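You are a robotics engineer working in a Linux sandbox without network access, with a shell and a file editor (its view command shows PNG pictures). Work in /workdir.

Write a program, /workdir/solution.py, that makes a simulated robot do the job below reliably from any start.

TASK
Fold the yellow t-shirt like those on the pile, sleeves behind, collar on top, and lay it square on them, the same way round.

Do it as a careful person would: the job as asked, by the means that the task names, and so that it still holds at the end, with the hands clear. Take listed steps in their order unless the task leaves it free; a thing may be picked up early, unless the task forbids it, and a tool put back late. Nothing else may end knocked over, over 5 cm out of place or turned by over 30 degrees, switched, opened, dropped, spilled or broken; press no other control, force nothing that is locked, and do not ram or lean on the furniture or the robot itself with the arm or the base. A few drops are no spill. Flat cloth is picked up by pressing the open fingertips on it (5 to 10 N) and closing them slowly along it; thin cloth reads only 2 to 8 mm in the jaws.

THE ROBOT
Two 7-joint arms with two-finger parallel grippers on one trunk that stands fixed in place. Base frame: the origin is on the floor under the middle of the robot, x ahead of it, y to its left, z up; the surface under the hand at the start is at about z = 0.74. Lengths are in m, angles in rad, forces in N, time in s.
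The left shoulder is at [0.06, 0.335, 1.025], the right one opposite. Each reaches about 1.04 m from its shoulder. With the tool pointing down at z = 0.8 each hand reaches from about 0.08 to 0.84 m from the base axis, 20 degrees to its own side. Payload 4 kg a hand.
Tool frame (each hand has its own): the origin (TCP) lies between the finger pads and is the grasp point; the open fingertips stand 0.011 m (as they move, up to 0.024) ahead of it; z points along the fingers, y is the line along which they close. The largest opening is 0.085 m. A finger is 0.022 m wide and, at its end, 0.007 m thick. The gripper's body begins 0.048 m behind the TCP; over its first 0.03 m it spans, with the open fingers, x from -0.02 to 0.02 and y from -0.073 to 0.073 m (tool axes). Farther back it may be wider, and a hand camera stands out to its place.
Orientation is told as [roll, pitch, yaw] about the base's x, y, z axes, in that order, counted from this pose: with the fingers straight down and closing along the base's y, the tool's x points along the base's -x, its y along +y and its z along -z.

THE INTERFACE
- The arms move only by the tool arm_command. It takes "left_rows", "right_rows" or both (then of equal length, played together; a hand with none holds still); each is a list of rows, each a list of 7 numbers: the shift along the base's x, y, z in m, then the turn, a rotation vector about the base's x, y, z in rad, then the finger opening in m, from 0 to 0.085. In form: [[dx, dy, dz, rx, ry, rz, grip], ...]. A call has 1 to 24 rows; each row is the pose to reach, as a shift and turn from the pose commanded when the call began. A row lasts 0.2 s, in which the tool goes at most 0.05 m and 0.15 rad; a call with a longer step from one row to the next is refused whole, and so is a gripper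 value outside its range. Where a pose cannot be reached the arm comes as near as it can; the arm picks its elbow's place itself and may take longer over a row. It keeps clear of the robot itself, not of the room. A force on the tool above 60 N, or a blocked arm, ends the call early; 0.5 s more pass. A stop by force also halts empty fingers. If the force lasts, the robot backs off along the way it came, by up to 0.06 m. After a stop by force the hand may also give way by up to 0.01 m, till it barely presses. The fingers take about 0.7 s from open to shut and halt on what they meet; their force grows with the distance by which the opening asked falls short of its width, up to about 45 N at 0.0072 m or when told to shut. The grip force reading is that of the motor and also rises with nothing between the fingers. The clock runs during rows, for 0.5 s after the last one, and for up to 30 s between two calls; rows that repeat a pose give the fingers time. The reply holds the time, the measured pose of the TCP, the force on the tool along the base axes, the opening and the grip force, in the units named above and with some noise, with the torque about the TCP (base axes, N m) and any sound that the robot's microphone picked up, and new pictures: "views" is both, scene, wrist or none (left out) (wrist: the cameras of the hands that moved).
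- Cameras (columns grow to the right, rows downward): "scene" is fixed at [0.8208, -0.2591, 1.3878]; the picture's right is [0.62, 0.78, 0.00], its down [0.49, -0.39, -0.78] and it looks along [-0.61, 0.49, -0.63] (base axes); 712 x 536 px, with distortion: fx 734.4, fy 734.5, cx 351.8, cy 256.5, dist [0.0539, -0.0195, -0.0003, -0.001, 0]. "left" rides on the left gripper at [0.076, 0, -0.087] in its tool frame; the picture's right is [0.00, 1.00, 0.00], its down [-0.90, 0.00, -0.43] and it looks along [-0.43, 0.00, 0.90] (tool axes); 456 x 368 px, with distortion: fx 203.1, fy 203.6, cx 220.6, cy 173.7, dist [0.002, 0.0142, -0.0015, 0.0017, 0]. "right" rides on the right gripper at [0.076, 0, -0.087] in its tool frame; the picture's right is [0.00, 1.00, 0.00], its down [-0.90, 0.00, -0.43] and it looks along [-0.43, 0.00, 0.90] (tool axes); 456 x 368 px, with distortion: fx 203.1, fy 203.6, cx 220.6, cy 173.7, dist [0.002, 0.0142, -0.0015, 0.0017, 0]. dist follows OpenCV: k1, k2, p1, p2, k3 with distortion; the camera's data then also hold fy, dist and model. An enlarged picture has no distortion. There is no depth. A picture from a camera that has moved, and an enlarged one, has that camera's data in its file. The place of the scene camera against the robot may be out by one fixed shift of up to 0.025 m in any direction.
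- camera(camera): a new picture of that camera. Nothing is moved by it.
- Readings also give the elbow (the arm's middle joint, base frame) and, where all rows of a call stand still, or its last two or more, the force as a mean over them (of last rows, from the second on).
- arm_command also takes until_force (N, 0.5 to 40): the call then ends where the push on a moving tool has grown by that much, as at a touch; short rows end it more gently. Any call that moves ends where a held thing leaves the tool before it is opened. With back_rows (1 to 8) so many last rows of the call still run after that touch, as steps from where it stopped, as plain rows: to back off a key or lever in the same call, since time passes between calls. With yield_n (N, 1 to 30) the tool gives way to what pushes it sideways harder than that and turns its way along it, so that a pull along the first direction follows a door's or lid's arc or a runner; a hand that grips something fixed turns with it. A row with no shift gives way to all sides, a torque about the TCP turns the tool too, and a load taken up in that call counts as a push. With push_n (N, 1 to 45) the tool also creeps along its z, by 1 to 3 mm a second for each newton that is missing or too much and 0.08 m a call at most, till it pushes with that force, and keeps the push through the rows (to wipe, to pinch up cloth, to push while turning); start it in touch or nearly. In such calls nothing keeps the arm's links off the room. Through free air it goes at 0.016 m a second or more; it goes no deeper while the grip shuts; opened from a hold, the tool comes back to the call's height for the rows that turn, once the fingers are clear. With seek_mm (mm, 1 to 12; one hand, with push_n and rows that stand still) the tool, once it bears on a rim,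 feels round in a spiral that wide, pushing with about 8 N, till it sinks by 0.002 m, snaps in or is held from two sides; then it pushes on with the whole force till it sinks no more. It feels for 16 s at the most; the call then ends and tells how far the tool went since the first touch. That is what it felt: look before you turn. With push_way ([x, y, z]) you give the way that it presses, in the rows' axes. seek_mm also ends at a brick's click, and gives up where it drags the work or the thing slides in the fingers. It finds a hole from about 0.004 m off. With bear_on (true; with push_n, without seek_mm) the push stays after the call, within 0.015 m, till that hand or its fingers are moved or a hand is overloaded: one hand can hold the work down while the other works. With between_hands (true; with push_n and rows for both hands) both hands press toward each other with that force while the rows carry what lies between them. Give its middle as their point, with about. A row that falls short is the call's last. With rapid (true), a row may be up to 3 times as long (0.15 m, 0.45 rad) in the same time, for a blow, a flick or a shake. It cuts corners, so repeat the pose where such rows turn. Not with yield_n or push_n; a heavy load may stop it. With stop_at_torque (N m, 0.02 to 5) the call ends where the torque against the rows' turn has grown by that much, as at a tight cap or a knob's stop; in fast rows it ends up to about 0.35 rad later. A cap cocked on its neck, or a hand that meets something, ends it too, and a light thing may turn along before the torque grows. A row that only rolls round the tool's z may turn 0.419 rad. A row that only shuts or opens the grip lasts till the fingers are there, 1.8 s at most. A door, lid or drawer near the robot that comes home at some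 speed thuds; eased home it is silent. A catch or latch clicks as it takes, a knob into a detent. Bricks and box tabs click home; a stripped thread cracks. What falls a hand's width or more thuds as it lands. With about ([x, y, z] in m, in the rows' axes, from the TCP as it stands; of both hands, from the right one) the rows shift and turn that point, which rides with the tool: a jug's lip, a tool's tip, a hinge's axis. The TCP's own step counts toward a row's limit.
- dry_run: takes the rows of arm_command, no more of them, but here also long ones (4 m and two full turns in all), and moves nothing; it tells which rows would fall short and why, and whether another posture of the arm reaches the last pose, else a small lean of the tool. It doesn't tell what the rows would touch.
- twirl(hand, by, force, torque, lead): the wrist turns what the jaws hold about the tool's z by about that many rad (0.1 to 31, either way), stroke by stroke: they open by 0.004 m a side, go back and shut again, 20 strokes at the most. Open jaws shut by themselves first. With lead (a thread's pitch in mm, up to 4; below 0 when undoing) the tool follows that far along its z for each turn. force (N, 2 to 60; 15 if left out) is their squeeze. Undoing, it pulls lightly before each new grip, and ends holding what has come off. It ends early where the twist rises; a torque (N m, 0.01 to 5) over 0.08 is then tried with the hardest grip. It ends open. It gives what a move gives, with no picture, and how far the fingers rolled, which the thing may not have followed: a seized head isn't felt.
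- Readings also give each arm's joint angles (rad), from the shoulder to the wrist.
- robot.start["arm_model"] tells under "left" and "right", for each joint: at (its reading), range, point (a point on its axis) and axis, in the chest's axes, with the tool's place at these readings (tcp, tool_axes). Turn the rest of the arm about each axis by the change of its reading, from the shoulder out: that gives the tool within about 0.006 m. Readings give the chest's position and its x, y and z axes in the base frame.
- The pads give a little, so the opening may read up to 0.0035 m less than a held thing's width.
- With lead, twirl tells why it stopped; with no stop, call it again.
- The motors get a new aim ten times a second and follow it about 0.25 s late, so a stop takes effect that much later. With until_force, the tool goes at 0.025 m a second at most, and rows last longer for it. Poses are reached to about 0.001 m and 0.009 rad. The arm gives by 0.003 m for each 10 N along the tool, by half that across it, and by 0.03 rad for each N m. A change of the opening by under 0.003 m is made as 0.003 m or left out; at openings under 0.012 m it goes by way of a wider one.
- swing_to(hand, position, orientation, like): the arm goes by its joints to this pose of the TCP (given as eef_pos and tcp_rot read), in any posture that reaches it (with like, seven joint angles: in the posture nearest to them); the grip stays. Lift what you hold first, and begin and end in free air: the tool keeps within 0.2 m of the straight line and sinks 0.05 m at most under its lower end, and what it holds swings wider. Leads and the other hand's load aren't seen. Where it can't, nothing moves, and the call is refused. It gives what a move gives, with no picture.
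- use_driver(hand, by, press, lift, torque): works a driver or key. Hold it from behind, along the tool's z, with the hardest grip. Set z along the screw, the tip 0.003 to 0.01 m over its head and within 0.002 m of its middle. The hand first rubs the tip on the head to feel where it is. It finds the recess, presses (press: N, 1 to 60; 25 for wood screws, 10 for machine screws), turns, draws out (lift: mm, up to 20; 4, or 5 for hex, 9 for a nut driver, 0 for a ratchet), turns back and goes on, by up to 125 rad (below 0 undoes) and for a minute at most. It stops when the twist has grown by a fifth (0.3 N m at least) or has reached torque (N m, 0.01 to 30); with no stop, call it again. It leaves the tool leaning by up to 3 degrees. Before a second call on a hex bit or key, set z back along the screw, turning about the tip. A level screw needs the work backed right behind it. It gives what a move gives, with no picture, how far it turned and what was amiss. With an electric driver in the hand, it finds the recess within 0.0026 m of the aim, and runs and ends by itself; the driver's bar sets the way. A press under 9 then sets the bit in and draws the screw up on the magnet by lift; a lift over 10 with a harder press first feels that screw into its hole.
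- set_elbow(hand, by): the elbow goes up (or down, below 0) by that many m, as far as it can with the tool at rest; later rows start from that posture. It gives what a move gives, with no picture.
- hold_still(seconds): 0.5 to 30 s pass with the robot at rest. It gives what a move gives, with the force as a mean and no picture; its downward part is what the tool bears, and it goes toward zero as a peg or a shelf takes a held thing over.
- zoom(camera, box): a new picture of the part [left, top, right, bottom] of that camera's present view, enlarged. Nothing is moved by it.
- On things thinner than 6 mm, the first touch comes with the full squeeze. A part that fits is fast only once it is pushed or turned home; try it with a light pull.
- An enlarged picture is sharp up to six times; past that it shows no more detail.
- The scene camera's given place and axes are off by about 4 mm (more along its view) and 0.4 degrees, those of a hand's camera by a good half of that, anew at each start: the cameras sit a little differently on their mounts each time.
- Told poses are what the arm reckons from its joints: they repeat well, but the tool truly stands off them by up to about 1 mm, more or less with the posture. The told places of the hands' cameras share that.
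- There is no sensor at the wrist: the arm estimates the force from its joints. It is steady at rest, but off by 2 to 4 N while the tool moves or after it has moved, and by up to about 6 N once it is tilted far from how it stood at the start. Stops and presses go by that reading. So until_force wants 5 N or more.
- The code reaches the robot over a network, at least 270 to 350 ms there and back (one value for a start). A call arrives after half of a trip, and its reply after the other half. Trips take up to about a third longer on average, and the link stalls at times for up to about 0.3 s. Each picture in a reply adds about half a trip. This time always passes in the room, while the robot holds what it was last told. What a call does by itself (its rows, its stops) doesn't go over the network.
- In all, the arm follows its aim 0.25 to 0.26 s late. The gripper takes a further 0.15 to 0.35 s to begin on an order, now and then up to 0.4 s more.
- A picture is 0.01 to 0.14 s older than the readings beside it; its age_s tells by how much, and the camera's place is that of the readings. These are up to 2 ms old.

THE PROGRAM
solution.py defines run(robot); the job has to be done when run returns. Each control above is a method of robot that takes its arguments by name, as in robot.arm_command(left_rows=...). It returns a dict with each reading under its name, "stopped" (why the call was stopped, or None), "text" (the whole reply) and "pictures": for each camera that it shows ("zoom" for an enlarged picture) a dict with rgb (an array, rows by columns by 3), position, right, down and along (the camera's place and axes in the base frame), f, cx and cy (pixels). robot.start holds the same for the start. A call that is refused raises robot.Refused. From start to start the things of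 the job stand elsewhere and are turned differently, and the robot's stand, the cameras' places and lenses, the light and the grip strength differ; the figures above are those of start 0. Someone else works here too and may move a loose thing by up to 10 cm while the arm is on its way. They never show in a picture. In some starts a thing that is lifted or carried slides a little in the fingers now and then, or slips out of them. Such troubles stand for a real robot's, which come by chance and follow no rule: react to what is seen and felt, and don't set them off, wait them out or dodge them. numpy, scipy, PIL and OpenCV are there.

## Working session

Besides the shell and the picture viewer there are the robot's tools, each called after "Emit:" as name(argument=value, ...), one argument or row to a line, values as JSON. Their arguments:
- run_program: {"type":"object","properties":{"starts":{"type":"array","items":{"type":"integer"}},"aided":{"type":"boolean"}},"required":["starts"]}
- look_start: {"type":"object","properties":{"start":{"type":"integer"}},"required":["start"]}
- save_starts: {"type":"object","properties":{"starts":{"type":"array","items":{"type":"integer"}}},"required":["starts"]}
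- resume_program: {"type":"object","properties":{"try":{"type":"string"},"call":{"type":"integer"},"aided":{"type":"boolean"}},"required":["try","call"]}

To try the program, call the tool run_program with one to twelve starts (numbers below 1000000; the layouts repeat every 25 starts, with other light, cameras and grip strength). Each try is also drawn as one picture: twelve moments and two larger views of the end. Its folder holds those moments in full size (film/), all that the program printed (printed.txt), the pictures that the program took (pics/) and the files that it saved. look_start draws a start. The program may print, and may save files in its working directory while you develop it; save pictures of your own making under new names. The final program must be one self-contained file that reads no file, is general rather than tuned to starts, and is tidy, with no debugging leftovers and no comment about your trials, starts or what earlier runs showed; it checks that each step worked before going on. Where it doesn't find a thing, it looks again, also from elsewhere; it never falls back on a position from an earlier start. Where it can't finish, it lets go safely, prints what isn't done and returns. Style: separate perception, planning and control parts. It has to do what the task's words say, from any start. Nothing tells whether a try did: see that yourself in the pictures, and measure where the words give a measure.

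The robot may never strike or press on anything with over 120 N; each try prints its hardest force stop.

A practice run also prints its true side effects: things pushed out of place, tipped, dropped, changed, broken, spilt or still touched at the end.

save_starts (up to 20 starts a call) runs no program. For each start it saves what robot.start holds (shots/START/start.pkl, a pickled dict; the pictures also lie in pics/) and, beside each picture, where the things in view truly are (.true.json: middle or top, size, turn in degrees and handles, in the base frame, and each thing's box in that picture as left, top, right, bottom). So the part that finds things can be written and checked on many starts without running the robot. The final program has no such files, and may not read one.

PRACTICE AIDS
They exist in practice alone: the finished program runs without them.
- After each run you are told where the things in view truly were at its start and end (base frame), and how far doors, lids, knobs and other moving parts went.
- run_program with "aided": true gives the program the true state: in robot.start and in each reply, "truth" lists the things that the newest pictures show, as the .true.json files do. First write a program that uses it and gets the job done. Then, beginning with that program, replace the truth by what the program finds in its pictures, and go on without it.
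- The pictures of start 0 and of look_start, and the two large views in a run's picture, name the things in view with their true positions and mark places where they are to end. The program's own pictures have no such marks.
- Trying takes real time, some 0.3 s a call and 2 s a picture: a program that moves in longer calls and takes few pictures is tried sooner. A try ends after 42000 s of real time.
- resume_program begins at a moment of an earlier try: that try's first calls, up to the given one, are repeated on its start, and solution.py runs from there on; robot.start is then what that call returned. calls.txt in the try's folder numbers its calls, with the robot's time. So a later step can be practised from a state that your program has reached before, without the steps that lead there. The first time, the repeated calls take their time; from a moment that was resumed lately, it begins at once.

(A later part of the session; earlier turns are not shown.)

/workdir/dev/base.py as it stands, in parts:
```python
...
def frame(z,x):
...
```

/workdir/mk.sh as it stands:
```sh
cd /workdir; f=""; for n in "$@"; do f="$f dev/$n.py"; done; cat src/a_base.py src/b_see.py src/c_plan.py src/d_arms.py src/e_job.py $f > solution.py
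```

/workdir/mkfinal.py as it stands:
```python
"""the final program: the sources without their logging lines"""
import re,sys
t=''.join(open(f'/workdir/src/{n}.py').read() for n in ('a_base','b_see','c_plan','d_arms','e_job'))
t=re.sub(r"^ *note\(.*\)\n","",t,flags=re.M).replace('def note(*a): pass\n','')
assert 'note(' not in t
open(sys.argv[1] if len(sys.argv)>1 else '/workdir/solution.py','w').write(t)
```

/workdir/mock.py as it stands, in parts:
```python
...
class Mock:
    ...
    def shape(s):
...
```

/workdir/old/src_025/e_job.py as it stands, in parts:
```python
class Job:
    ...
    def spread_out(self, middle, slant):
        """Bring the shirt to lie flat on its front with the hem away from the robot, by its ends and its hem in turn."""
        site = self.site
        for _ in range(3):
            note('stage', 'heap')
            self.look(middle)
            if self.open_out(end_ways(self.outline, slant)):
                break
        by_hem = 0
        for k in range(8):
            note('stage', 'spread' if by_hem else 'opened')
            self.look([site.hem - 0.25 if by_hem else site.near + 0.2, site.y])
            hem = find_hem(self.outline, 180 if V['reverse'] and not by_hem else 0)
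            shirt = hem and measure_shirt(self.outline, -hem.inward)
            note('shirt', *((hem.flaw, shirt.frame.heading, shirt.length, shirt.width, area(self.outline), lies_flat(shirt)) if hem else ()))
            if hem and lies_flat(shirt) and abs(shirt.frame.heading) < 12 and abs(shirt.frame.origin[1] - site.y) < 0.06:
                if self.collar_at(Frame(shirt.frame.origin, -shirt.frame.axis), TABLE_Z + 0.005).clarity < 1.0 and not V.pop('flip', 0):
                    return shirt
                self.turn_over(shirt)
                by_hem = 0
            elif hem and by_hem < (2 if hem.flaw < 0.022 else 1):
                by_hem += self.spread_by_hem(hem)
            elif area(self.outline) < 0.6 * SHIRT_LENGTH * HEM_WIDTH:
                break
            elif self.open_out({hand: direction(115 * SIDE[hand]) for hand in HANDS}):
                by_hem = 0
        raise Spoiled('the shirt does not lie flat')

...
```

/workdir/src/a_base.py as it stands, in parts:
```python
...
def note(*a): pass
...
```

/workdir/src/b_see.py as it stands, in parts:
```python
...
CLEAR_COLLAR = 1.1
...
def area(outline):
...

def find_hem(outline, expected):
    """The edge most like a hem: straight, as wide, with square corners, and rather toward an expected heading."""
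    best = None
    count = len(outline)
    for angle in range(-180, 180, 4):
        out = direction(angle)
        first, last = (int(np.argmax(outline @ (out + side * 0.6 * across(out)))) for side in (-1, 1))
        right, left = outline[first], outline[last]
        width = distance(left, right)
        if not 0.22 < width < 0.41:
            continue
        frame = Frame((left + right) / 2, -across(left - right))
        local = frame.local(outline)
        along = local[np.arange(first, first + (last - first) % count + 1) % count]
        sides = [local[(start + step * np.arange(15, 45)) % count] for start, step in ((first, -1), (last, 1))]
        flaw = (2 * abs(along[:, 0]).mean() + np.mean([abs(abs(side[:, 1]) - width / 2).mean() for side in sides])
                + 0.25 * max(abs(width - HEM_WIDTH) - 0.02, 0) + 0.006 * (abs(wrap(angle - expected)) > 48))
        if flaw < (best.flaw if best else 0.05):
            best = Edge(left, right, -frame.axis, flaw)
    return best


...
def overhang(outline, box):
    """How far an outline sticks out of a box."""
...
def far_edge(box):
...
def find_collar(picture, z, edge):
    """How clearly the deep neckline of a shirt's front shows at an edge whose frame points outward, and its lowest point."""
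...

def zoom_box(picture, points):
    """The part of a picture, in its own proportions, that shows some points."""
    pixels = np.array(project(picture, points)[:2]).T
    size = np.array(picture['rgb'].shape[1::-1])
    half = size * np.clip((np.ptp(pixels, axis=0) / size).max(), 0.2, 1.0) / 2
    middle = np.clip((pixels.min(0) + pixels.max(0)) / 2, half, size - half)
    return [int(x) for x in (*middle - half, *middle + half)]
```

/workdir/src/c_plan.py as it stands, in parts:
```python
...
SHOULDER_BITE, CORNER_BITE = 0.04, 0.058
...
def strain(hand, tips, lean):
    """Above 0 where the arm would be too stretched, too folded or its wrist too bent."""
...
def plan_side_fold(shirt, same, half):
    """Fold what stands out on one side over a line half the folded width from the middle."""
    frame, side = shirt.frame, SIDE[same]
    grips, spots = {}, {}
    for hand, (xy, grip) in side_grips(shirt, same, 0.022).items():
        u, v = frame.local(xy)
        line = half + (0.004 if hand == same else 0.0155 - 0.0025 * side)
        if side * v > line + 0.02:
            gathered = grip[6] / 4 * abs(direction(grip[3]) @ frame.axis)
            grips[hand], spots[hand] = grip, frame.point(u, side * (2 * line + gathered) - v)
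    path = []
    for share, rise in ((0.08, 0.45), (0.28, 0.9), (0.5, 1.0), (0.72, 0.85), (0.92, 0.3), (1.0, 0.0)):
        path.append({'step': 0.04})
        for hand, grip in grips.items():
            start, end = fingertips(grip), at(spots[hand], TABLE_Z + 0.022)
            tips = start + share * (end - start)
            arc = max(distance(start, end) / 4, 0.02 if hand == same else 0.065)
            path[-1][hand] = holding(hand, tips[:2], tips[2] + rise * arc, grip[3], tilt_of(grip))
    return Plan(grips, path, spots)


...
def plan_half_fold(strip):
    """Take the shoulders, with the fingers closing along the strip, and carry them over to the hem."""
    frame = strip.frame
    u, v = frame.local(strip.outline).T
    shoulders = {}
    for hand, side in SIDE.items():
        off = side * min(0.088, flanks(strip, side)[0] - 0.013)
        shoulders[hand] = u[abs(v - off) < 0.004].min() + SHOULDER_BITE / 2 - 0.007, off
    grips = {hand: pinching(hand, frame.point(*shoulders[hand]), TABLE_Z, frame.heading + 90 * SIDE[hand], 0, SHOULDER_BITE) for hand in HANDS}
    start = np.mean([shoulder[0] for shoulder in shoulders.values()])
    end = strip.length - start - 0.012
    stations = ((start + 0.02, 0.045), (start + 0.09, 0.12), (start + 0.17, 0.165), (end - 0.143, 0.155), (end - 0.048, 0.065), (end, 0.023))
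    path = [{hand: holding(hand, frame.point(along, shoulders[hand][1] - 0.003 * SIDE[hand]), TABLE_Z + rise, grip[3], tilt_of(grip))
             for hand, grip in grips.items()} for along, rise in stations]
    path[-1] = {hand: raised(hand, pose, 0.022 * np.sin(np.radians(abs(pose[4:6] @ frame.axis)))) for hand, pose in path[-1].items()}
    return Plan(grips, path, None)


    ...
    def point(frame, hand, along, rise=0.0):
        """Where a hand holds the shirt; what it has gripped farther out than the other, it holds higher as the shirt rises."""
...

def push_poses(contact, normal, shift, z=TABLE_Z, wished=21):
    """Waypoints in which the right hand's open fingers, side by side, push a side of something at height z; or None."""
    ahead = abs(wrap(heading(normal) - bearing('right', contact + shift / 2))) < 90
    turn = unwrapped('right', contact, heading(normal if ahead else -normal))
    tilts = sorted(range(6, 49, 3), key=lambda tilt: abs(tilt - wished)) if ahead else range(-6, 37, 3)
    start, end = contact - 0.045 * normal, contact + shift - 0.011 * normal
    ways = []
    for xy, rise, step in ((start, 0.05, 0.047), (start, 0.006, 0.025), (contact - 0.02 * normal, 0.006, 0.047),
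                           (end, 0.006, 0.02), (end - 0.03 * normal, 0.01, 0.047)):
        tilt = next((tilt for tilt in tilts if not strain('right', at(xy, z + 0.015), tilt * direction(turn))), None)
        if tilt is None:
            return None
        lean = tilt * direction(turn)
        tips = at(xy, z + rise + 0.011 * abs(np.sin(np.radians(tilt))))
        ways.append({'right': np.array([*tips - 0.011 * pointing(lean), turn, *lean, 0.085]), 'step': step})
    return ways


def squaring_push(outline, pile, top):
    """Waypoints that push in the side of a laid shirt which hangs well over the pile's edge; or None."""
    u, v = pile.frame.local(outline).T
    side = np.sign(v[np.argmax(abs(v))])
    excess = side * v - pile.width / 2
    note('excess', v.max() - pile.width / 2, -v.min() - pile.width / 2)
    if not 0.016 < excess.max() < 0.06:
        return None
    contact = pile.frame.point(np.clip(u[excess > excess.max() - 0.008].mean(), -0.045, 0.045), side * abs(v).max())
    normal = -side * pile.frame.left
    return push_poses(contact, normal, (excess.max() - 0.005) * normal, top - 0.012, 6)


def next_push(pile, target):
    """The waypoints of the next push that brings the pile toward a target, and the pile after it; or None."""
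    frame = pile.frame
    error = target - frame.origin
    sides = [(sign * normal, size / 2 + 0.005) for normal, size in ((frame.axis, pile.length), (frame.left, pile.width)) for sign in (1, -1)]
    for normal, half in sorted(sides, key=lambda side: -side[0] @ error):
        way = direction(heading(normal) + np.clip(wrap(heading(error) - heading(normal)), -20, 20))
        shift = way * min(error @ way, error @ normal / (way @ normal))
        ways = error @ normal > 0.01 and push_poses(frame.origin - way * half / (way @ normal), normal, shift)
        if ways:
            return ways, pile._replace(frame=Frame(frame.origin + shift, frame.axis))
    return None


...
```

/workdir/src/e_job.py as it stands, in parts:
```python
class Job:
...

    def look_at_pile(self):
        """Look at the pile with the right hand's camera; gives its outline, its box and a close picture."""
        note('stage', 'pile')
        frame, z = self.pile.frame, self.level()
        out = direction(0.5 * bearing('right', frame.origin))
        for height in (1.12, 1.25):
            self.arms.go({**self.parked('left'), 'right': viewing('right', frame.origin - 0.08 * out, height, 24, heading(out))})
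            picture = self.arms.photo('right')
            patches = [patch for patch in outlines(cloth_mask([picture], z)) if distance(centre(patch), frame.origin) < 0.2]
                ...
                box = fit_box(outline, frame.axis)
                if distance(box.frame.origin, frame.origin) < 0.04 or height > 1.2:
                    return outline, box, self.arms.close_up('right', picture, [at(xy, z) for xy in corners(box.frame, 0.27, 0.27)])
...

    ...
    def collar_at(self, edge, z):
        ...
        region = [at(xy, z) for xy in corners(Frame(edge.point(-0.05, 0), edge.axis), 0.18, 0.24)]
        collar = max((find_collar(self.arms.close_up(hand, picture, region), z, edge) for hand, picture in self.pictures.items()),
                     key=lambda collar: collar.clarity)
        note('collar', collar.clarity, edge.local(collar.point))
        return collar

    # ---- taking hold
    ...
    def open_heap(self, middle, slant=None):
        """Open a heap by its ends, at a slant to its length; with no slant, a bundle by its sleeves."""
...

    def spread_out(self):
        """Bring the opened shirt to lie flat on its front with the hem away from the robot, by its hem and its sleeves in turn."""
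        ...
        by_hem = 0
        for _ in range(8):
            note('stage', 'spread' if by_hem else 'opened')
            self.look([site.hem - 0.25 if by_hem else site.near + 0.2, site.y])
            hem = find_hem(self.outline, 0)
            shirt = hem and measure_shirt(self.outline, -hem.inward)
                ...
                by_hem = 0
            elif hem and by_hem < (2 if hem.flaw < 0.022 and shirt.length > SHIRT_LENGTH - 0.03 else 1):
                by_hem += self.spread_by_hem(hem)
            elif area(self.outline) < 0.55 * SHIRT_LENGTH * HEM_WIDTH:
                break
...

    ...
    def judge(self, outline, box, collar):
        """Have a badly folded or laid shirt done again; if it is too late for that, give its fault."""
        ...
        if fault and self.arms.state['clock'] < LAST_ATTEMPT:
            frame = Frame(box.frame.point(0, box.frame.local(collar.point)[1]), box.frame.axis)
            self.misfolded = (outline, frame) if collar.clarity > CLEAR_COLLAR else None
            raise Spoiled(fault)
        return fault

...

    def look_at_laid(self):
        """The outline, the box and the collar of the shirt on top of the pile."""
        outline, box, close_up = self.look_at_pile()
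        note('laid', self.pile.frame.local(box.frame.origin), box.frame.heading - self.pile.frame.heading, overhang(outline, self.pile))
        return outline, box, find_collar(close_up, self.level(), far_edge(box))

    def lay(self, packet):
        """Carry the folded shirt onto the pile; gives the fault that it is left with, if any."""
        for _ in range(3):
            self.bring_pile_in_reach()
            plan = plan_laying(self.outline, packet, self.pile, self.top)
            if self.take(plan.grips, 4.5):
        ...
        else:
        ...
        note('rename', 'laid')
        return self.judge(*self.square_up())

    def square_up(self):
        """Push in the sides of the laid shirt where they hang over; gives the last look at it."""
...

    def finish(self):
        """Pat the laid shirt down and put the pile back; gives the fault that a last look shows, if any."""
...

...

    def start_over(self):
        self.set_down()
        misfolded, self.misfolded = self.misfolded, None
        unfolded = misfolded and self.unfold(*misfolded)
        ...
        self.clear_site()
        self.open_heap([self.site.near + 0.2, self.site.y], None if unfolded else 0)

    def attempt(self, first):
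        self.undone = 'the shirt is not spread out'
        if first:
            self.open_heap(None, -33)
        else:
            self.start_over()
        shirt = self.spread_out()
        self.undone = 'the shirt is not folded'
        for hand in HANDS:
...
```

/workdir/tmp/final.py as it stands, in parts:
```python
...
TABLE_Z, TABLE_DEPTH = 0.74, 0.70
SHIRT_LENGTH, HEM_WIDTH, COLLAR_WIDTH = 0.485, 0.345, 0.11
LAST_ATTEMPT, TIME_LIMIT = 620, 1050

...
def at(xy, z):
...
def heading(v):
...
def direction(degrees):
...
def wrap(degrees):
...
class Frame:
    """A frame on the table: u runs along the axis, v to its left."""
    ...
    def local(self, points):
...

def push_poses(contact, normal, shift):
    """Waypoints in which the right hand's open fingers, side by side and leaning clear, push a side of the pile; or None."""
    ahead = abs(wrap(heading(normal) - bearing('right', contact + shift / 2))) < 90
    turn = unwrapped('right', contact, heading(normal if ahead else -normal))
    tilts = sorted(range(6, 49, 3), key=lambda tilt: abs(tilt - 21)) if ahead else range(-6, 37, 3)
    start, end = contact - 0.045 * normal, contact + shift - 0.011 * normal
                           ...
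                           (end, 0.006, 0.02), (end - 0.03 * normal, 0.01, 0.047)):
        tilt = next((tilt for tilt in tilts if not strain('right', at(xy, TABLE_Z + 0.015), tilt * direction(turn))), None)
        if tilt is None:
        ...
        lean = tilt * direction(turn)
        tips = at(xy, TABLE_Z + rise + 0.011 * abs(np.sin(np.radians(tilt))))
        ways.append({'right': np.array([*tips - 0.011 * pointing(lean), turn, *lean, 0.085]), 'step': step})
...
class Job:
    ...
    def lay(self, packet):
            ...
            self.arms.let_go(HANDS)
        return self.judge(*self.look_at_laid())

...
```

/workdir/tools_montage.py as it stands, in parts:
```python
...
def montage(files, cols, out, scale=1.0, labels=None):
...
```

```bash
cd /workdir && cat > /tmp/ed.py <<'EOF'
import re
def sub(f, a, b):
    p=f'/workdir/src/{f}.py'; t=open(p).read(); assert t.count(a)==1,(f,a,t.count(a)); open(p,'w').write(t.replace(a,b))
def cut(f, start, end):
    p=f'/workdir/src/{f}.py'; t=open(p).read(); i=t.index(start); j=t.index(end,i); open(p,'w').write(t[:i]+t[j:])
# 1
cut('c_plan','def squaring_push','def next_push')
sub('c_plan','def push_poses(contact, normal, shift, z=TABLE_Z, wished=21):','def push_poses(contact, normal, shift):')
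sub('c_plan','push a side of something at height z; or None.','push a side of the pile; or None.')
sub('c_plan','abs(tilt - wished)) if ahead','abs(tilt - 21)) if ahead')
sub('c_plan',"strain('right', at(xy, z + 0.015), tilt * direction(turn))","strain('right', at(xy, TABLE_Z + 0.015), tilt * direction(turn))")
sub('c_plan',"tips = at(xy, z + rise + 0.011 * abs(","tips = at(xy, TABLE_Z + rise + 0.011 * abs(")
cut('e_job','    def square_up','    def finish')
sub('e_job','return self.judge(*self.square_up())','return self.judge(*self.look_at_laid())')
# 2
sub('e_job','def look_at_pile(self):','def look_at_pile(self, heights=(1.12, 1.25)):')
sub('e_job','for height in (1.12, 1.25):','for height in heights:')
sub('e_job',"< 0.04 or height > 1.2:","< 0.04 or height == heights[-1]:")
cut('e_job','    def look_at_laid','    def lay(')
sub('e_job','    def lay(','''    def look_at_laid(self):
        """The outline, the box and the collar of the shirt on top of the pile, seen again from higher up if the collar is unclear."""
        for heights in (1.12, 1.25), (1.2,):
            outline, box, close_up = self.look_at_pile(heights)
            collar = max(find_collar(close_up, self.top + 0.04, far_edge(each)) for each in (box, self.pile))
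            if collar.clarity > CLEAR_COLLAR:
                break
        note('laid', self.pile.frame.local(box.frame.origin), box.frame.heading - self.pile.frame.heading, overhang(outline, self.pile))
        return outline, box, collar

    def lay(''')
sub('e_job',"""            collar = max(find_collar(close_up, self.top + 0.04, far_edge(each)) for each in (box, self.pile))
""","""            collar = clearest(find_collar(close_up, self.top + 0.04, far_edge(each)) for each in (box, self.pile))
""")
sub('e_job',"""        collar = max((find_collar(self.arms.close_up(hand, picture, region), z, edge) for hand, picture in self.pictures.items()),
                     key=lambda collar: collar.clarity)
        note('collar', collar.clarity, edge.local(collar.point))
        return collar
""","""        return clearest(find_collar(self.arms.close_up(hand, picture, region), z, edge) for hand, picture in self.pictures.items())
""")
sub('b_see','def zoom_box','''def clearest(collars):
    return max(collars, key=lambda collar: collar.clarity)


def zoom_box''')
sub('e_job',"""            frame = Frame(box.frame.point(0, box.frame.local(collar.point)[1]), box.frame.axis)
            self.misfolded = (outline, frame) if collar.clarity > CLEAR_COLLAR else None
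""","""            frame = self.pile.frame if self.laid else box.frame
            if collar.clarity > CLEAR_COLLAR:
                self.misfolded = outline, Frame(frame.point(0, frame.local(collar.point)[1]), frame.axis)
            elif self.laid:
                self.misfolded = outline, frame
""")
# 3
sub('c_plan','if side * v > line + 0.02:','if side * v > line + (0.005 if hand == same else 0.02):')
# 4
sub('c_plan','.min() + SHOULDER_BITE / 2 - 0.007, off','.min() + SHOULDER_BITE / 2 - 0.0055 + 0.0015 * side, off')
# 5
sub('b_see','def find_hem(outline, expected):','def find_hem(outline, bias):')
sub('b_see','with square corners, and rather toward an expected heading.','with square corners; one that does not face away from the robot has a bias against it.')
sub('b_see','0.006 * (abs(wrap(angle - expected)) > 48))','bias * (abs(angle) > 48))')
sub('e_job','def spread_out(self):','def spread_out(self, unfolded):')
sub('e_job',"""        for _ in range(8):
            note('stage', 'spread'""","""        for k in range(8):
            note('stage', 'spread'""")
sub('e_job',"hem = find_hem(self.outline, 0)","size = area(self.outline) / (SHIRT_LENGTH * HEM_WIDTH)\n            hem = find_hem(self.outline, 0.02 if unfolded and k == 0 else 0.006)")
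sub('e_job',"elif hem and by_hem < (2","elif hem and size > 0.45 and by_hem < (2")
sub('e_job',"elif area(self.outline) < 0.55 * SHIRT_LENGTH * HEM_WIDTH:","elif size < 0.55:")
sub('e_job','''    def start_over(self):
''','''    def start_over(self):
        """Open the shirt anew; whether it could be unfolded by its collar."""
''')
sub('e_job','''None if unfolded else 0)
''','''None if unfolded else 0)
        return unfolded
''')
sub('e_job','''            self.open_heap(None, -33)
        else:
            self.start_over()
        shirt = self.spread_out()
''','''            self.open_heap(None, -33)
        shirt = self.spread_out(not first and self.start_over())
''')
# 6
sub('a_base','620, 1050','900, 1350')
EOF
python /tmp/ed.py && diff -r old/src_029 src
```

```text
diff -r old/src_029/a_base.py src/a_base.py
16c16
< LAST_ATTEMPT, TIME_LIMIT = 620, 1050
---
> LAST_ATTEMPT, TIME_LIMIT = 900, 1350
diff -r old/src_029/b_see.py src/b_see.py
135,136c135,136
< def find_hem(outline, expected):
<     """The edge most like a hem: straight, as wide, with square corners, and rather toward an expected heading."""
---
> def find_hem(outline, bias):
>     """The edge most like a hem: straight, as wide, with square corners; one that does not face away from the robot has a bias against it."""
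151c151
<                 + 0.25 * max(abs(width - HEM_WIDTH) - 0.02, 0) + 0.006 * (abs(wrap(angle - expected)) > 48))
---
>                 + 0.25 * max(abs(width - HEM_WIDTH) - 0.02, 0) + bias * (abs(angle) > 48))
244a245,248
> 
> 
> def clearest(collars):
>     return max(collars, key=lambda collar: collar.clarity)
diff -r old/src_029/c_plan.py src/c_plan.py
170c170
<         if side * v > line + 0.02:
---
>         if side * v > line + (0.005 if hand == same else 0.02):
200c200
<         shoulders[hand] = u[abs(v - off) < 0.004].min() + SHOULDER_BITE / 2 - 0.007, off
---
>         shoulders[hand] = u[abs(v - off) < 0.004].min() + SHOULDER_BITE / 2 - 0.0055 + 0.0015 * side, off
293,294c293,294
< def push_poses(contact, normal, shift, z=TABLE_Z, wished=21):
<     """Waypoints in which the right hand's open fingers, side by side, push a side of something at height z; or None."""
---
> def push_poses(contact, normal, shift):
>     """Waypoints in which the right hand's open fingers, side by side, push a side of the pile; or None."""
297c297
<     tilts = sorted(range(6, 49, 3), key=lambda tilt: abs(tilt - wished)) if ahead else range(-6, 37, 3)
---
>     tilts = sorted(range(6, 49, 3), key=lambda tilt: abs(tilt - 21)) if ahead else range(-6, 37, 3)
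302c302
<         tilt = next((tilt for tilt in tilts if not strain('right', at(xy, z + 0.015), tilt * direction(turn))), None)
---
>         tilt = next((tilt for tilt in tilts if not strain('right', at(xy, TABLE_Z + 0.015), tilt * direction(turn))), None)
306c306
<         tips = at(xy, z + rise + 0.011 * abs(np.sin(np.radians(tilt))))
---
>         tips = at(xy, TABLE_Z + rise + 0.011 * abs(np.sin(np.radians(tilt))))
309,321d308
< 
< 
< def squaring_push(outline, pile, top):
<     """Waypoints that push in the side of a laid shirt which hangs well over the pile's edge; or None."""
<     u, v = pile.frame.local(outline).T
<     side = np.sign(v[np.argmax(abs(v))])
<     excess = side * v - pile.width / 2
<     note('excess', v.max() - pile.width / 2, -v.min() - pile.width / 2)
<     if not 0.016 < excess.max() < 0.06:
<         return None
<     contact = pile.frame.point(np.clip(u[excess > excess.max() - 0.008].mean(), -0.045, 0.045), side * abs(v).max())
<     normal = -side * pile.frame.left
<     return push_poses(contact, normal, (excess.max() - 0.005) * normal, top - 0.012, 6)
diff -r old/src_029/e_job.py src/e_job.py
60c60
<     def look_at_pile(self):
---
>     def look_at_pile(self, heights=(1.12, 1.25)):
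65c65
<         for height in (1.12, 1.25):
---
>         for height in heights:
72c72
<                 if distance(box.frame.origin, frame.origin) < 0.04 or height > 1.2:
---
>                 if distance(box.frame.origin, frame.origin) < 0.04 or height == heights[-1]:
109,112c109
<         collar = max((find_collar(self.arms.close_up(hand, picture, region), z, edge) for hand, picture in self.pictures.items()),
<                      key=lambda collar: collar.clarity)
<         note('collar', collar.clarity, edge.local(collar.point))
<         return collar
---
>         return clearest(find_collar(self.arms.close_up(hand, picture, region), z, edge) for hand, picture in self.pictures.items())
249c246
<     def spread_out(self):
---
>     def spread_out(self, unfolded):
253c250
<         for _ in range(8):
---
>         for k in range(8):
256c253,254
<             hem = find_hem(self.outline, 0)
---
>             size = area(self.outline) / (SHIRT_LENGTH * HEM_WIDTH)
>             hem = find_hem(self.outline, 0.02 if unfolded and k == 0 else 0.006)
264c262
<             elif hem and by_hem < (2 if hem.flaw < 0.022 and shirt.length > SHIRT_LENGTH - 0.03 else 1):
---
>             elif hem and size > 0.45 and by_hem < (2 if hem.flaw < 0.022 and shirt.length > SHIRT_LENGTH - 0.03 else 1):
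266c264
<             elif area(self.outline) < 0.55 * SHIRT_LENGTH * HEM_WIDTH:
---
>             elif size < 0.55:
331,332c329,333
<             frame = Frame(box.frame.point(0, box.frame.local(collar.point)[1]), box.frame.axis)
<             self.misfolded = (outline, frame) if collar.clarity > CLEAR_COLLAR else None
---
>             frame = self.pile.frame if self.laid else box.frame
>             if collar.clarity > CLEAR_COLLAR:
>                 self.misfolded = outline, Frame(frame.point(0, frame.local(collar.point)[1]), frame.axis)
>             elif self.laid:
>                 self.misfolded = outline, frame
377,378c378,383
<         """The outline, the box and the collar of the shirt on top of the pile."""
<         outline, box, close_up = self.look_at_pile()
---
>         """The outline, the box and the collar of the shirt on top of the pile, seen again from higher up if the collar is unclear."""
>         for heights in (1.12, 1.25), (1.2,):
>             outline, box, close_up = self.look_at_pile(heights)
>             collar = clearest(find_collar(close_up, self.top + 0.04, far_edge(each)) for each in (box, self.pile))
>             if collar.clarity > CLEAR_COLLAR:
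>                 break
380c385
<         return outline, box, find_collar(close_up, self.level(), far_edge(box))
---
>         return outline, box, collar
400,411c405
<         return self.judge(*self.square_up())
< 
<     def square_up(self):
<         """Push in the sides of the laid shirt where they hang over; gives the last look at it."""
<         sight = self.look_at_laid()
<         for _ in range(2):
<             ways = squaring_push(sight[0], self.pile, self.top)
<             if not ways or not self.push(ways):
<                 break
<             note('rename', 'nudged')
<             sight = self.look_at_laid()
<         return sight
---
>         return self.judge(*self.look_at_laid())
425a420
>         """Open the shirt anew; whether it could be unfolded by its collar."""
432a428
>         return unfolded
438,440c434
<         else:
<             self.start_over()
<         shirt = self.spread_out()
---
>         shirt = self.spread_out(not first and self.start_over())
```

```bash
cd /workdir && sh mk.sh ids plain rec && timeout 550 python mock.py 0 1 2 5 13 24 2>&1 | cut -c1-400; python mkfinal.py /tmp/final.py; python - <<'EOF'
import ast,re
t=open('/tmp/final.py').read()
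tree=ast.parse(t)
names=[n.name for n in ast.walk(tree) if isinstance(n,(ast.FunctionDef,ast.ClassDef))]
names+=[x.id for n in tree.body if isinstance(n,ast.Assign) for tg in n.targets for x in ast.walk(tg) if isinstance(x,ast.Name)]
names+=[a.asname or a.name for n in tree.body if isinstance(n,(ast.Import,ast.ImportFrom)) for a in n.names]
for n in sorted(set(names)):
    if len(re.findall(r'\b'+n+r'\b',t))<2: print('unused',n)
# unused locals
for f in ast.walk(tree):
    if isinstance(f,ast.FunctionDef):
        st={x.id for x in ast.walk(f) if isinstance(x,ast.Name) and isinstance(x.ctx,ast.Store)}|{a.arg for a in f.args.args}
        ld={x.id for x in ast.walk(f) if isinstance(x,ast.Name) and isinstance(x.ctx,ast.Load)}
        u=st-ld-{'_','self'}
        if u: print(f.name,u)
print(len(t.split('\n')), max(len(l) for l in t.split('\n')), sum(len(l)>140 for l in t.split('\n')))
EOF
```

```text
fl -0.002 0.001; fl -0.000 0.003; packet 0.23 0.208 0.972 0.001 3.0 [0.042, -0.002]; laid [-0.002, -0.001] 0.0 0.005; packet 0.232 0.211 0.972 0.002 3.0 [0.038, 0.001]; laid [-0.002, -0.001] 0.0 0.005; packet 0.232 0.211 0.972 0.002 3.0 [0.037, 0.001];  clock 197.9
fl -0.002 0.003; fl -0.000 0.002; packet 0.228 0.206 0.984 0.002 3.0 [0.042, -0.001]; laid [-0.002, 0.001] 0.0 0.004; packet 0.232 0.212 0.976 0.001 3.0 [0.038, 0.004]; laid [-0.0, -0.0] 0.0 0.001; packet 0.231 0.211 0.97 0.002 3.0 [0.037, 0.004];  clock 268.3
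fl -0.002 0.003; fl -0.001 0.002; packet 0.228 0.206 0.971 0.002 3.0 [0.043, 0.003]; laid [-0.002, -0.0] 0.0 0.004; packet 0.232 0.211 0.965 0.002 3.0 [0.038, 0.002]; laid [0.0, 0.001] 0.0 0.003; packet 0.232 0.211 0.963 0.002 3.0 [0.038, 0.002];  clock 240.5
fl -0.002 0.003; fl -0.001 0.004; packet 0.228 0.208 0.976 0.002 3.0 [0.042, -0.002]; laid [-0.002, -0.001] 0.0 0.003; packet 0.231 0.212 0.974 0.001 3.0 [0.038, -0.002]; laid [-0.002, -0.001] 0.0 0.003; packet 0.231 0.212 0.974 0.001 3.0 [0.038, -0.002];  clock 195.4
fl -0.002 0.003; fl -0.000 0.002; packet 0.228 0.205 0.971 0.003 3.0 [0.043, -0.001]; laid [-0.001, 0.001] 0.0 0.004; packet 0.232 0.213 0.968 0.002 3.0 [0.037, 0.002]; laid [0.0, -0.0] 0.0 0.002; packet 0.231 0.213 0.972 0.002 3.0 [0.038, 0.006];  clock 245.1
fl -0.004 0.002; fl -0.002 0.004; packet 0.228 0.206 0.98 0.002 3.0 [0.042, -0.001]; laid [0.0, -0.001] 0.0 0.001; packet 0.232 0.21 0.985 0.002 3.0 [0.037, 0.0]; laid [0.0, 0.0] 0.0 0.002; packet 0.23 0.21 0.984 0.002 3.0 [0.036, 0.0];  clock 220.9
1322 153 15
```

```bash
cd /workdir && python mkfinal.py && cp -r src old/src_030 && cp solution.py old/solution_030.py && python -c "import solution; print('ok')" && grep -n '#' solution.py | cut -c1-150
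```

```text
ok
19:# ======================================================================== geometry
70:# ======================================================================== perception
325:# ======================================================================== planning
326:# A pose is [x, y, z, turn, lean x, lean y, opening], with angles in degrees. The fingers point down,
327:# leaning by so much toward x and y. The camera is on the side of the heading turn, and the fingers
328:# close across that heading.
679:# ======================================================================== control
888:    # ---- looking
980:    # ---- taking hold
1020:    # ---- spreading out
1133:    # ---- folding
1195:    # ---- laying on the pile
1269:    # ---- the whole job
```

Emit:
run_program(
  starts=[1200,1202,1203,1205,1207,1209,1211,1213,1216,1218,1221,1224],
)

```text
start 1200: the program ran to its end; ended at 380 s after 142 calls; force stops 0; side effects: none; picture: runs/030_start1200/film.png
truly, at the start (base frame, m): yellow t-shirt middle [0.563, 0.125, 0.775], its own corners (two of the hem, then the upper outer ends) [[0.49, 0.157, 0.742], [0.569, 0.148, 0.742], [0.546, 0.025, 0.741], [0.532, 0.213, 0.743]], the middle of its top edge [0.633, 0.045, 0.742], 18% lying open; folded yellow t-shirt middle [0.506, -0.404, 0.771], turned -67.0 degrees; folded yellow t-shirt middle [0.514, -0.395, 0.75], turned -69.0 degrees
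truly, at the end (base frame, m): yellow t-shirt middle [0.498, -0.402, 0.794], its own corners (two of the hem, then the upper outer ends) [[0.589, -0.31, 0.786], [0.614, -0.398, 0.789], [0.501, -0.486, 0.79], [0.433, -0.342, 0.791]], the middle of its top edge [0.613, -0.351, 0.781], 27% lying open; folded yellow t-shirt middle [0.507, -0.404, 0.771], turned -67.0 degrees; folded yellow t-shirt middle [0.514, -0.395, 0.75], turned -69.0 degrees

start 1202: the program ran to its end; ended at 822 s after 329 calls; force stops 0; side effects: none; picture: runs/030_start1202/film.png
truly, at the start (base frame, m): yellow t-shirt middle [0.474, -0.135, 0.775], its own corners (two of the hem, then the upper outer ends) [[0.395, -0.122, 0.742], [0.474, -0.11, 0.742], [0.482, -0.235, 0.741], [0.422, -0.057, 0.743]], the middle of its top edge [0.562, -0.195, 0.742], 18% lying open; folded yellow t-shirt middle [0.426, -0.615, 0.771], turned -103.0 degrees; folded yellow t-shirt middle [0.436, -0.617, 0.75], turned -106.0 degrees
truly, at the end (base frame, m): yellow t-shirt middle [0.407, -0.597, 0.793], its own corners (two of the hem, then the upper outer ends) [[0.539, -0.579, 0.79], [0.488, -0.67, 0.793], [0.396, -0.689, 0.796], [0.413, -0.568, 0.796]], the middle of its top edge [0.515, -0.628, 0.788], 29% lying open; folded yellow t-shirt middle [0.417, -0.595, 0.771], turned -108.0 degrees; folded yellow t-shirt middle [0.424, -0.602, 0.75], turned -109.0 degrees
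Attempt 1 failed: the hands did not get to their place.

start 1203: the program ran to its end; ended at 325 s after 136 calls; force stops 0; side effects: none; picture: runs/030_start1203/film.png
truly, at the start (base frame, m): yellow t-shirt middle [0.526, -0.245, 0.775], its own corners (two of the hem, then the upper outer ends) [[0.449, -0.266, 0.742], [0.516, -0.224, 0.742], [0.574, -0.334, 0.741], [0.447, -0.196, 0.743]], the middle of its top edge [0.631, -0.265, 0.742], 18% lying open
truly, at the end (base frame, m): yellow t-shirt middle [0.464, -0.817, 0.794], its own corners (two of the hem, then the upper outer ends) [[0.608, -0.776, 0.793], [0.569, -0.873, 0.789], [0.428, -0.878, 0.794], [0.434, -0.735, 0.795]], the middle of its top edge [0.583, -0.837, 0.787], 27% lying open

start 1205: the program ran to its end; ended at 266 s after 119 calls; force stops 0; side effects: none; picture: runs/030_start1205/film.png
truly, at the start (base frame, m): yellow t-shirt middle [0.567, 0.45, 0.775], its own corners (two of the hem, then the upper outer ends) [[0.488, 0.458, 0.742], [0.566, 0.474, 0.742], [0.581, 0.349, 0.741], [0.51, 0.524, 0.743]], the middle of its top edge [0.659, 0.395, 0.742], 18% lying open
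truly, at the end (base frame, m): yellow t-shirt middle [0.658, -0.124, 0.796], its own corners (two of the hem, then the upper outer ends) [[0.798, -0.114, 0.786], [0.617, -0.018, 0.741], [0.652, -0.192, 0.782], [0.663, -0.15, 0.782]], the middle of its top edge [0.795, -0.143, 0.783], 28% lying open

start 1207: the program ran to its end; ended at 1196 s after 496 calls; force stops 0; side effects: none; picture: runs/030_start1207/film.png
truly, at the start (base frame, m): yellow t-shirt middle [0.398, -0.117, 0.775], its own corners (two of the hem, then the upper outer ends) [[0.327, -0.08, 0.742], [0.405, -0.094, 0.742], [0.373, -0.215, 0.741], [0.373, -0.026, 0.743]], the middle of its top edge [0.462, -0.202, 0.742], 18% lying open; folded yellow t-shirt middle [0.536, -0.659, 0.771], turned -76.0 degrees; folded yellow t-shirt middle [0.546, -0.646, 0.75], turned -78.0 degrees
truly, at the end (base frame, m): yellow t-shirt middle [0.52, -0.651, 0.795], its own corners (two of the hem, then the upper outer ends) [[0.619, -0.596, 0.787], [0.62, -0.683, 0.794], [0.502, -0.718, 0.795], [0.518, -0.582, 0.795]], the middle of its top edge [0.636, -0.656, 0.783], 26% lying open; folded yellow t-shirt middle [0.522, -0.645, 0.771], turned -80.0 degrees
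Attempt 1 failed: it does not lie square on the pile.
Attempt 2 failed: the arms were stopped: stopped in row 12 (right hand): the held thing left the tool; the commanded pose is now the measured one.
Attempt 3 failed: the shirt does not lie flat.
Attempt 4 failed: it is not of the size of the pile.

start 1209: the program ran to its end; ended at 349 s after 144 calls; force stops 0; side effects: none; picture: runs/030_start1209/film.png
truly, at the start (base frame, m): yellow t-shirt middle [0.532, -0.112, 0.775], its own corners (two of the hem, then the upper outer ends) [[0.456, -0.137, 0.742], [0.52, -0.091, 0.742], [0.585, -0.198, 0.741], [0.449, -0.067, 0.743]], the middle of its top edge [0.637, -0.126, 0.742], 18% lying open; folded yellow t-shirt middle [0.484, -0.726, 0.771], turned -90.0 degrees; folded yellow t-shirt middle [0.493, -0.722, 0.75], turned -93.0 degrees
truly, at the end (base frame, m): yellow t-shirt middle [0.464, -0.711, 0.793], its own corners (two of the hem, then the upper outer ends) [[0.562, -0.677, 0.79], [0.553, -0.772, 0.79], [0.466, -0.767, 0.79], [0.48, -0.679, 0.788]], the middle of its top edge [0.598, -0.711, 0.777], 32% lying open

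start 1211: the program ran to its end; ended at 348 s after 139 calls; force stops 0; side effects: none; picture: runs/030_start1211/film.png
truly, at the start (base frame, m): yellow t-shirt middle [0.485, -0.164, 0.775], its own corners (two of the hem, then the upper outer ends) [[0.405, -0.166, 0.742], [0.48, -0.14, 0.742], [0.512, -0.261, 0.741], [0.418, -0.098, 0.743]], the middle of its top edge [0.583, -0.206, 0.742], 18% lying open; folded yellow t-shirt middle [0.454, -0.663, 0.771], turned -78.0 degrees; folded yellow t-shirt middle [0.465, -0.65, 0.75], turned -81.0 degrees
truly, at the end (base frame, m): yellow t-shirt middle [0.446, -0.669, 0.794], its own corners (two of the hem, then the upper outer ends) [[0.543, -0.584, 0.784], [0.561, -0.675, 0.788], [0.444, -0.761, 0.795], [0.429, -0.607, 0.795]], the middle of its top edge [0.558, -0.653, 0.787], 27% lying open; folded yellow t-shirt middle [0.448, -0.652, 0.771], turned -79.0 degrees; folded yellow t-shirt middle [0.459, -0.647, 0.75], turned -81.0 degrees

start 1213: the program ran to its end; ended at 368 s after 154 calls; force stops 0; side effects: none; picture: runs/030_start1213/film.png
truly, at the start (base frame, m): yellow t-shirt middle [0.473, -0.043, 0.775], its own corners (two of the hem, then the upper outer ends) [[0.393, -0.048, 0.742], [0.467, -0.019, 0.742], [0.503, -0.139, 0.741], [0.404, 0.021, 0.743]], the middle of its top edge [0.572, -0.082, 0.742], 18% lying open
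truly, at the end (base frame, m): yellow t-shirt middle [0.506, -0.731, 0.792], its own corners (two of the hem, then the upper outer ends) [[0.585, -0.62, 0.785], [0.637, -0.738, 0.792], [0.488, -0.852, 0.785], [0.488, -0.694, 0.787]], the middle of its top edge [0.618, -0.684, 0.791], 30% lying open

start 1216: the program ran to its end; ended at 354 s after 151 calls; force stops 0; side effects: none; picture: runs/030_start1216/film.png
truly, at the start (base frame, m): yellow t-shirt middle [0.562, -0.183, 0.775], its own corners (two of the hem, then the upper outer ends) [[0.482, -0.187, 0.742], [0.556, -0.159, 0.742], [0.59, -0.28, 0.741], [0.494, -0.118, 0.743]], the middle of its top edge [0.66, -0.223, 0.742], 18% lying open
truly, at the end (base frame, m): yellow t-shirt middle [0.654, -0.657, 0.794], its own corners (two of the hem, then the upper outer ends) [[0.777, -0.646, 0.791], [0.733, -0.719, 0.79], [0.623, -0.732, 0.793], [0.671, -0.614, 0.796]], the middle of its top edge [0.775, -0.676, 0.782], 28% lying open

start 1218: the program ran to its end; ended at 354 s after 140 calls; force stops 0; side effects: none; picture: runs/030_start1218/film.png
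truly, at the start (base frame, m): yellow t-shirt middle [0.621, -0.224, 0.775], its own corners (two of the hem, then the upper outer ends) [[0.541, -0.226, 0.742], [0.616, -0.2, 0.742], [0.648, -0.321, 0.741], [0.554, -0.158, 0.743]], the middle of its top edge [0.719, -0.266, 0.742], 18% lying open; folded yellow t-shirt middle [0.623, -0.69, 0.771], turned -62.0 degrees
truly, at the end (base frame, m): yellow t-shirt middle [0.598, -0.684, 0.793], its own corners (two of the hem, then the upper outer ends) [[0.688, -0.604, 0.786], [0.713, -0.698, 0.793], [0.595, -0.769, 0.79], [0.601, -0.682, 0.793]], the middle of its top edge [0.716, -0.653, 0.783], 29% lying open

start 1221: the program ran to its end; ended at 314 s after 128 calls; force stops 0; side effects: none; picture: runs/030_start1221/film.png
truly, at the start (base frame, m): yellow t-shirt middle [0.494, 0.033, 0.775], its own corners (two of the hem, then the upper outer ends) [[0.416, 0.052, 0.742], [0.495, 0.057, 0.742], [0.493, -0.068, 0.741], [0.448, 0.115, 0.743]], the middle of its top edge [0.577, -0.034, 0.742], 18% lying open
truly, at the end (base frame, m): yellow t-shirt middle [0.381, -0.577, 0.795], its own corners (two of the hem, then the upper outer ends) [[0.502, -0.54, 0.793], [0.478, -0.617, 0.79], [0.343, -0.665, 0.798], [0.386, -0.591, 0.797]], the middle of its top edge [0.503, -0.567, 0.782], 28% lying open; folded yellow t-shirt middle [0.387, -0.582, 0.771], turned -90.0 degrees; folded yellow t-shirt middle [0.396, -0.579, 0.75], turned -93.0 degrees

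start 1224: the program ran to its end; ended at 324 s after 135 calls; force stops 0; side effects: none; picture: runs/030_start1224/film.png
truly, at the start (base frame, m): yellow t-shirt middle [0.623, 0.055, 0.775], its own corners (two of the hem, then the upper outer ends) [[0.551, 0.089, 0.742], [0.629, 0.078, 0.742], [0.602, -0.044, 0.741], [0.594, 0.144, 0.743]], the middle of its top edge [0.69, -0.028, 0.742], 18% lying open; folded yellow t-shirt middle [0.561, -0.511, 0.771], turned -88.0 degrees; folded yellow t-shirt middle [0.57, -0.505, 0.75], turned -90.0 degrees
truly, at the end (base frame, m): yellow t-shirt middle [0.557, -0.493, 0.794], its own corners (two of the hem, then the upper outer ends) [[0.663, -0.452, 0.789], [0.655, -0.531, 0.794], [0.552, -0.53, 0.797], [0.558, -0.465, 0.786]], the middle of its top edge [0.682, -0.496, 0.78], 27% lying open; folded yellow t-shirt middle [0.561, -0.493, 0.771], turned -90.0 degrees
```

```bash
cd /workdir; for s in 1200 1202 1203 1205 1207 1209 1211 1213 1216 1218 1221 1224; do echo -n "$s: "; ls runs/030_start$s/pics/*.png | tail -3 | xargs -n1 basename | tr '\n' ' '; cat runs/030_start$s/printed.txt | tr '\n' '|'; echo; done; cat util.py | head -60; cat sv.py
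```

```text
1200: 160_zoom.png 176_right.png 177_zoom.png 
1202: 376_zoom.png 378_right.png 379_zoom.png Attempt 1 failed: the hands did not get to their place.|
1203: 165_zoom.png 167_right.png 168_zoom.png 
1205: 136_zoom.png 148_right.png 149_zoom.png 
1207: 549_zoom.png 551_right.png 552_zoom.png Attempt 1 failed: it does not lie square on the pile.|Attempt 2 failed: the arms were stopped: stopped in row 12 (right hand): the held thing left the tool; the commanded pose is now the measured one.|Attempt 3 failed: the shirt does not lie flat.|Attempt 4 failed: it is not of the size of the pile.|
1209: 172_zoom.png 177_right.png 178_zoom.png 
1211: 168_zoom.png 170_right.png 171_zoom.png 
1213: 185_zoom.png 188_right.png 189_zoom.png 
1216: 182_zoom.png 184_right.png 185_zoom.png 
1218: 169_zoom.png 171_right.png 172_zoom.png 
1221: 145_zoom.png 158_right.png 159_zoom.png 
1224: 151_zoom.png 167_right.png 168_zoom.png 
import json,glob,os,pickle,numpy as np,cv2
exec(open('/workdir/dev/cam.py').read())
from tools_montage import montage
def load(f):
    f=f.replace('.png','')
    p=json.load(open(f+'.json'))
    for k in ('position','right','down','along','dist'):
        if k in p: p[k]=np.array(p[k])
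    p['rgb']=cv2.imread(f+'.png')[...,::-1].copy()
    return p
def run_dir(n): return glob.glob(f'/workdir/runs/{int(n):03d}_*')[0]
"""sv.py run stages(comma) [starts] [--res r] [--cols n]: top views of the looks of those stages"""
import sys,re
from util import *
def looks(d):
    calls=pickle.load(open(d+'/calls.pkl','rb'))
    fs=sorted(glob.glob(d+'/pics/*.png')); fs=[f for f in fs if not os.path.basename(f).startswith('000')]
    fs=fs[-sum(c[0] in('camera','zoom') for c in calls):]
    out=[];k=0;prev=False
    for c in calls:
        pic=c[0] in('camera','zoom')
        if pic:
            f=fs[k];k+=1
            if not prev or out[-1][0]!=c[4]: out.append([c[4],[]])
            out[-1][1].append(f)
        prev=pic
    return out
def yel(rgb):
    rgb=rgb.astype('f4'); return (np.minimum(rgb[..., 0], rgb[..., 1]) - rgb[..., 2]) / (rgb.max(-1) + 10)>0.25
def merged(files,x0,x1,y0,y1,res,z):
    im=None
    for f in files:
        p=load(f); o=ortho(p,x0,x1,y0,y1,res,z)
        if im is None: im=o
        else:
            m=cv2.erode((o.max(-1)>70).astype('u1'),np.ones((5,5)))>0; im[m]=o[m]
    return im[...,::-1].copy()
def tile(stage,files,res,half=None):
    files=[f for f in files if 'scene' not in f]
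    raw=[f for f in files if 'zoom' not in f]; zo=[f for f in files if 'zoom' in f]
    z=0.785 if len(raw)==1 else 0.746
    p=[load(f) for f in raw]; c=np.mean([q['position'] for q in p],0)[:2]
    m=yel(merged(raw,c[0]-0.4,c[0]+0.4,c[1]-0.3,c[1]+0.3,0.004,z)[...,::-1]).astype('u1')
    n,l,st,cen=cv2.connectedComponentsWithStats(m)
    if n>1:
        k=1+np.argmax(st[1:,4]); c=np.array([c[0]+0.4-(st[k,1]+st[k,3]/2)*0.004,c[1]+0.3-(st[k,0]+st[k,2]/2)*0.004])
    h=half or (0.27 if stage.split()[0] in('opened','spread','freed','side','strip','heap') else 0.19)
    return merged(raw[::-1]+zo[::-1],c[0]-h,c[0]+h,c[1]-h,c[1]+h,2*h/res,z)
if __name__=='__main__':
    a=sys.argv[1:]; opt=lambda k,v:(lambda i:(a.pop(i),float(a.pop(i)))[1])(a.index(k)) if k in a else v
    px=opt('--px',300); cols=int(opt('--cols',6)); half=opt('--half',None)
    ims=[];lab=[]
    for d in sorted(glob.glob(f'runs/{int(a[0]):03d}_*'),key=lambda d:(a.index(d.split('start')[1],2) if d.split('start')[1] in a[2:] else int(d.split('start')[1]))):
        s=d.split('start')[1]
        if len(a)>2 and s not in a[2:]: continue
        for stage,files in looks(d):
            if any(re.fullmatch(w,stage) for w in a[1].split(',')) and any('scene' not in f for f in files):
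                ims.append(tile(stage,files,px,half)); lab.append(f'{s} {stage}')
    montage(ims,min(cols,len(ims)),'tmp/a.png',1.0,lab)
```

View /workdir/runs/030_start1205/film.png

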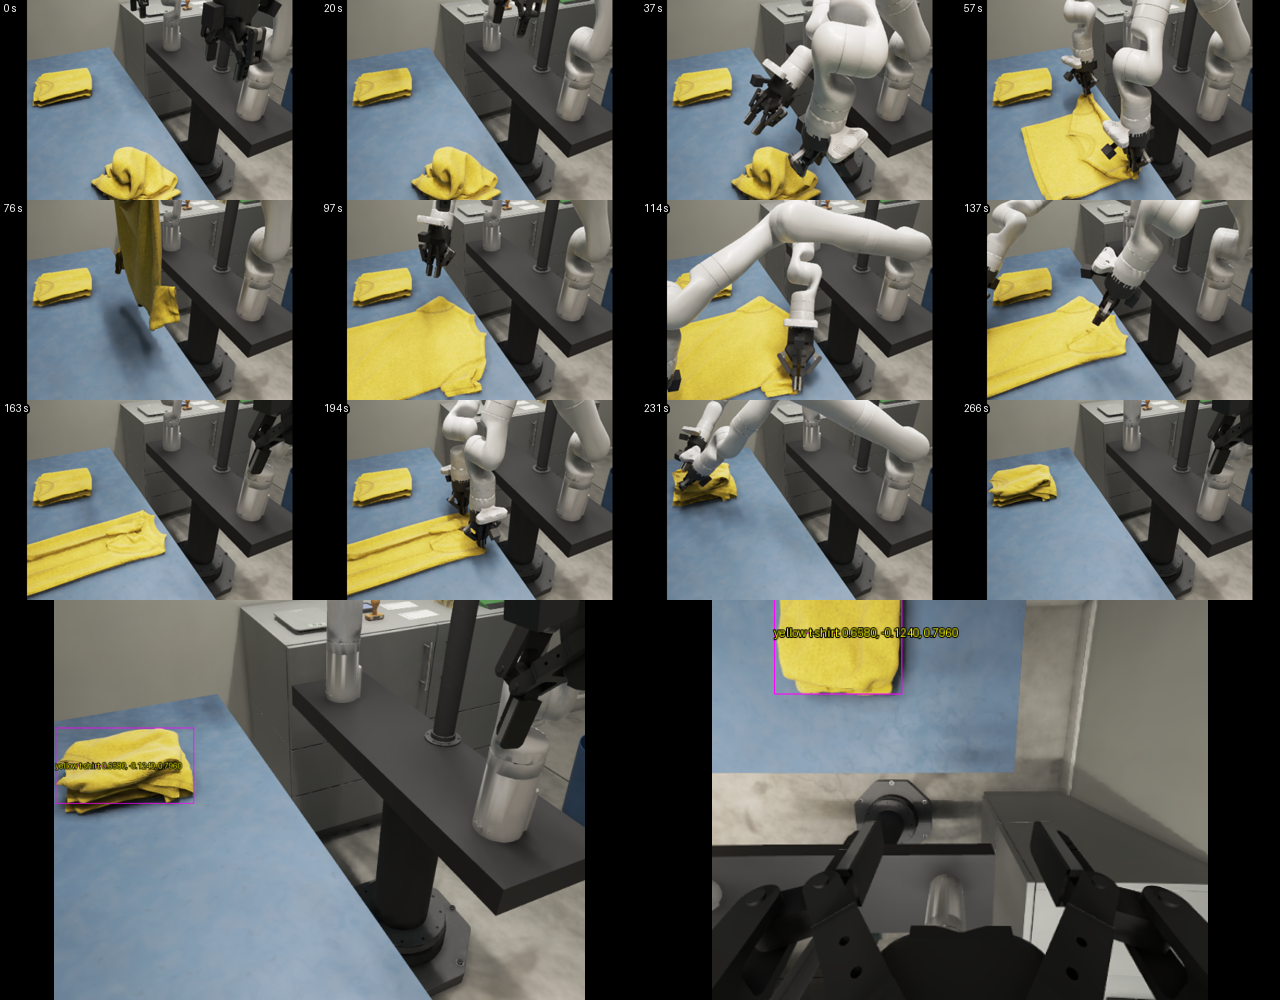

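```bash
cd /workdir && cat > ev.py <<'EOF'
"""ev.py run: end views of a clean run, with the measures"""
import sys
from util import *
import importlib.util
sp=importlib.util.spec_from_file_location('S','/workdir/old/solution_030.py'); S=importlib.util.module_from_spec(sp); sp.loader.exec_module(S)
ims=[];lab=[]
for d in sorted(glob.glob(f'runs/{int(sys.argv[1]):03d}_*')):
    s=d.split('start')[1]
    if sys.argv[2:] and s not in sys.argv[2:]: continue
    f=sorted(glob.glob(d+'/pics/*_zoom.png'))[-1]
    im=cv2.imread(f); k=420/im.shape[1]
    ims.append(cv2.resize(im,None,fx=k,fy=k,interpolation=cv2.INTER_AREA)); lab.append(s)
montage(ims,4,'tmp/a.png',1.0,lab)
EOF
python ev.py 30
```

```text
(no output)
```

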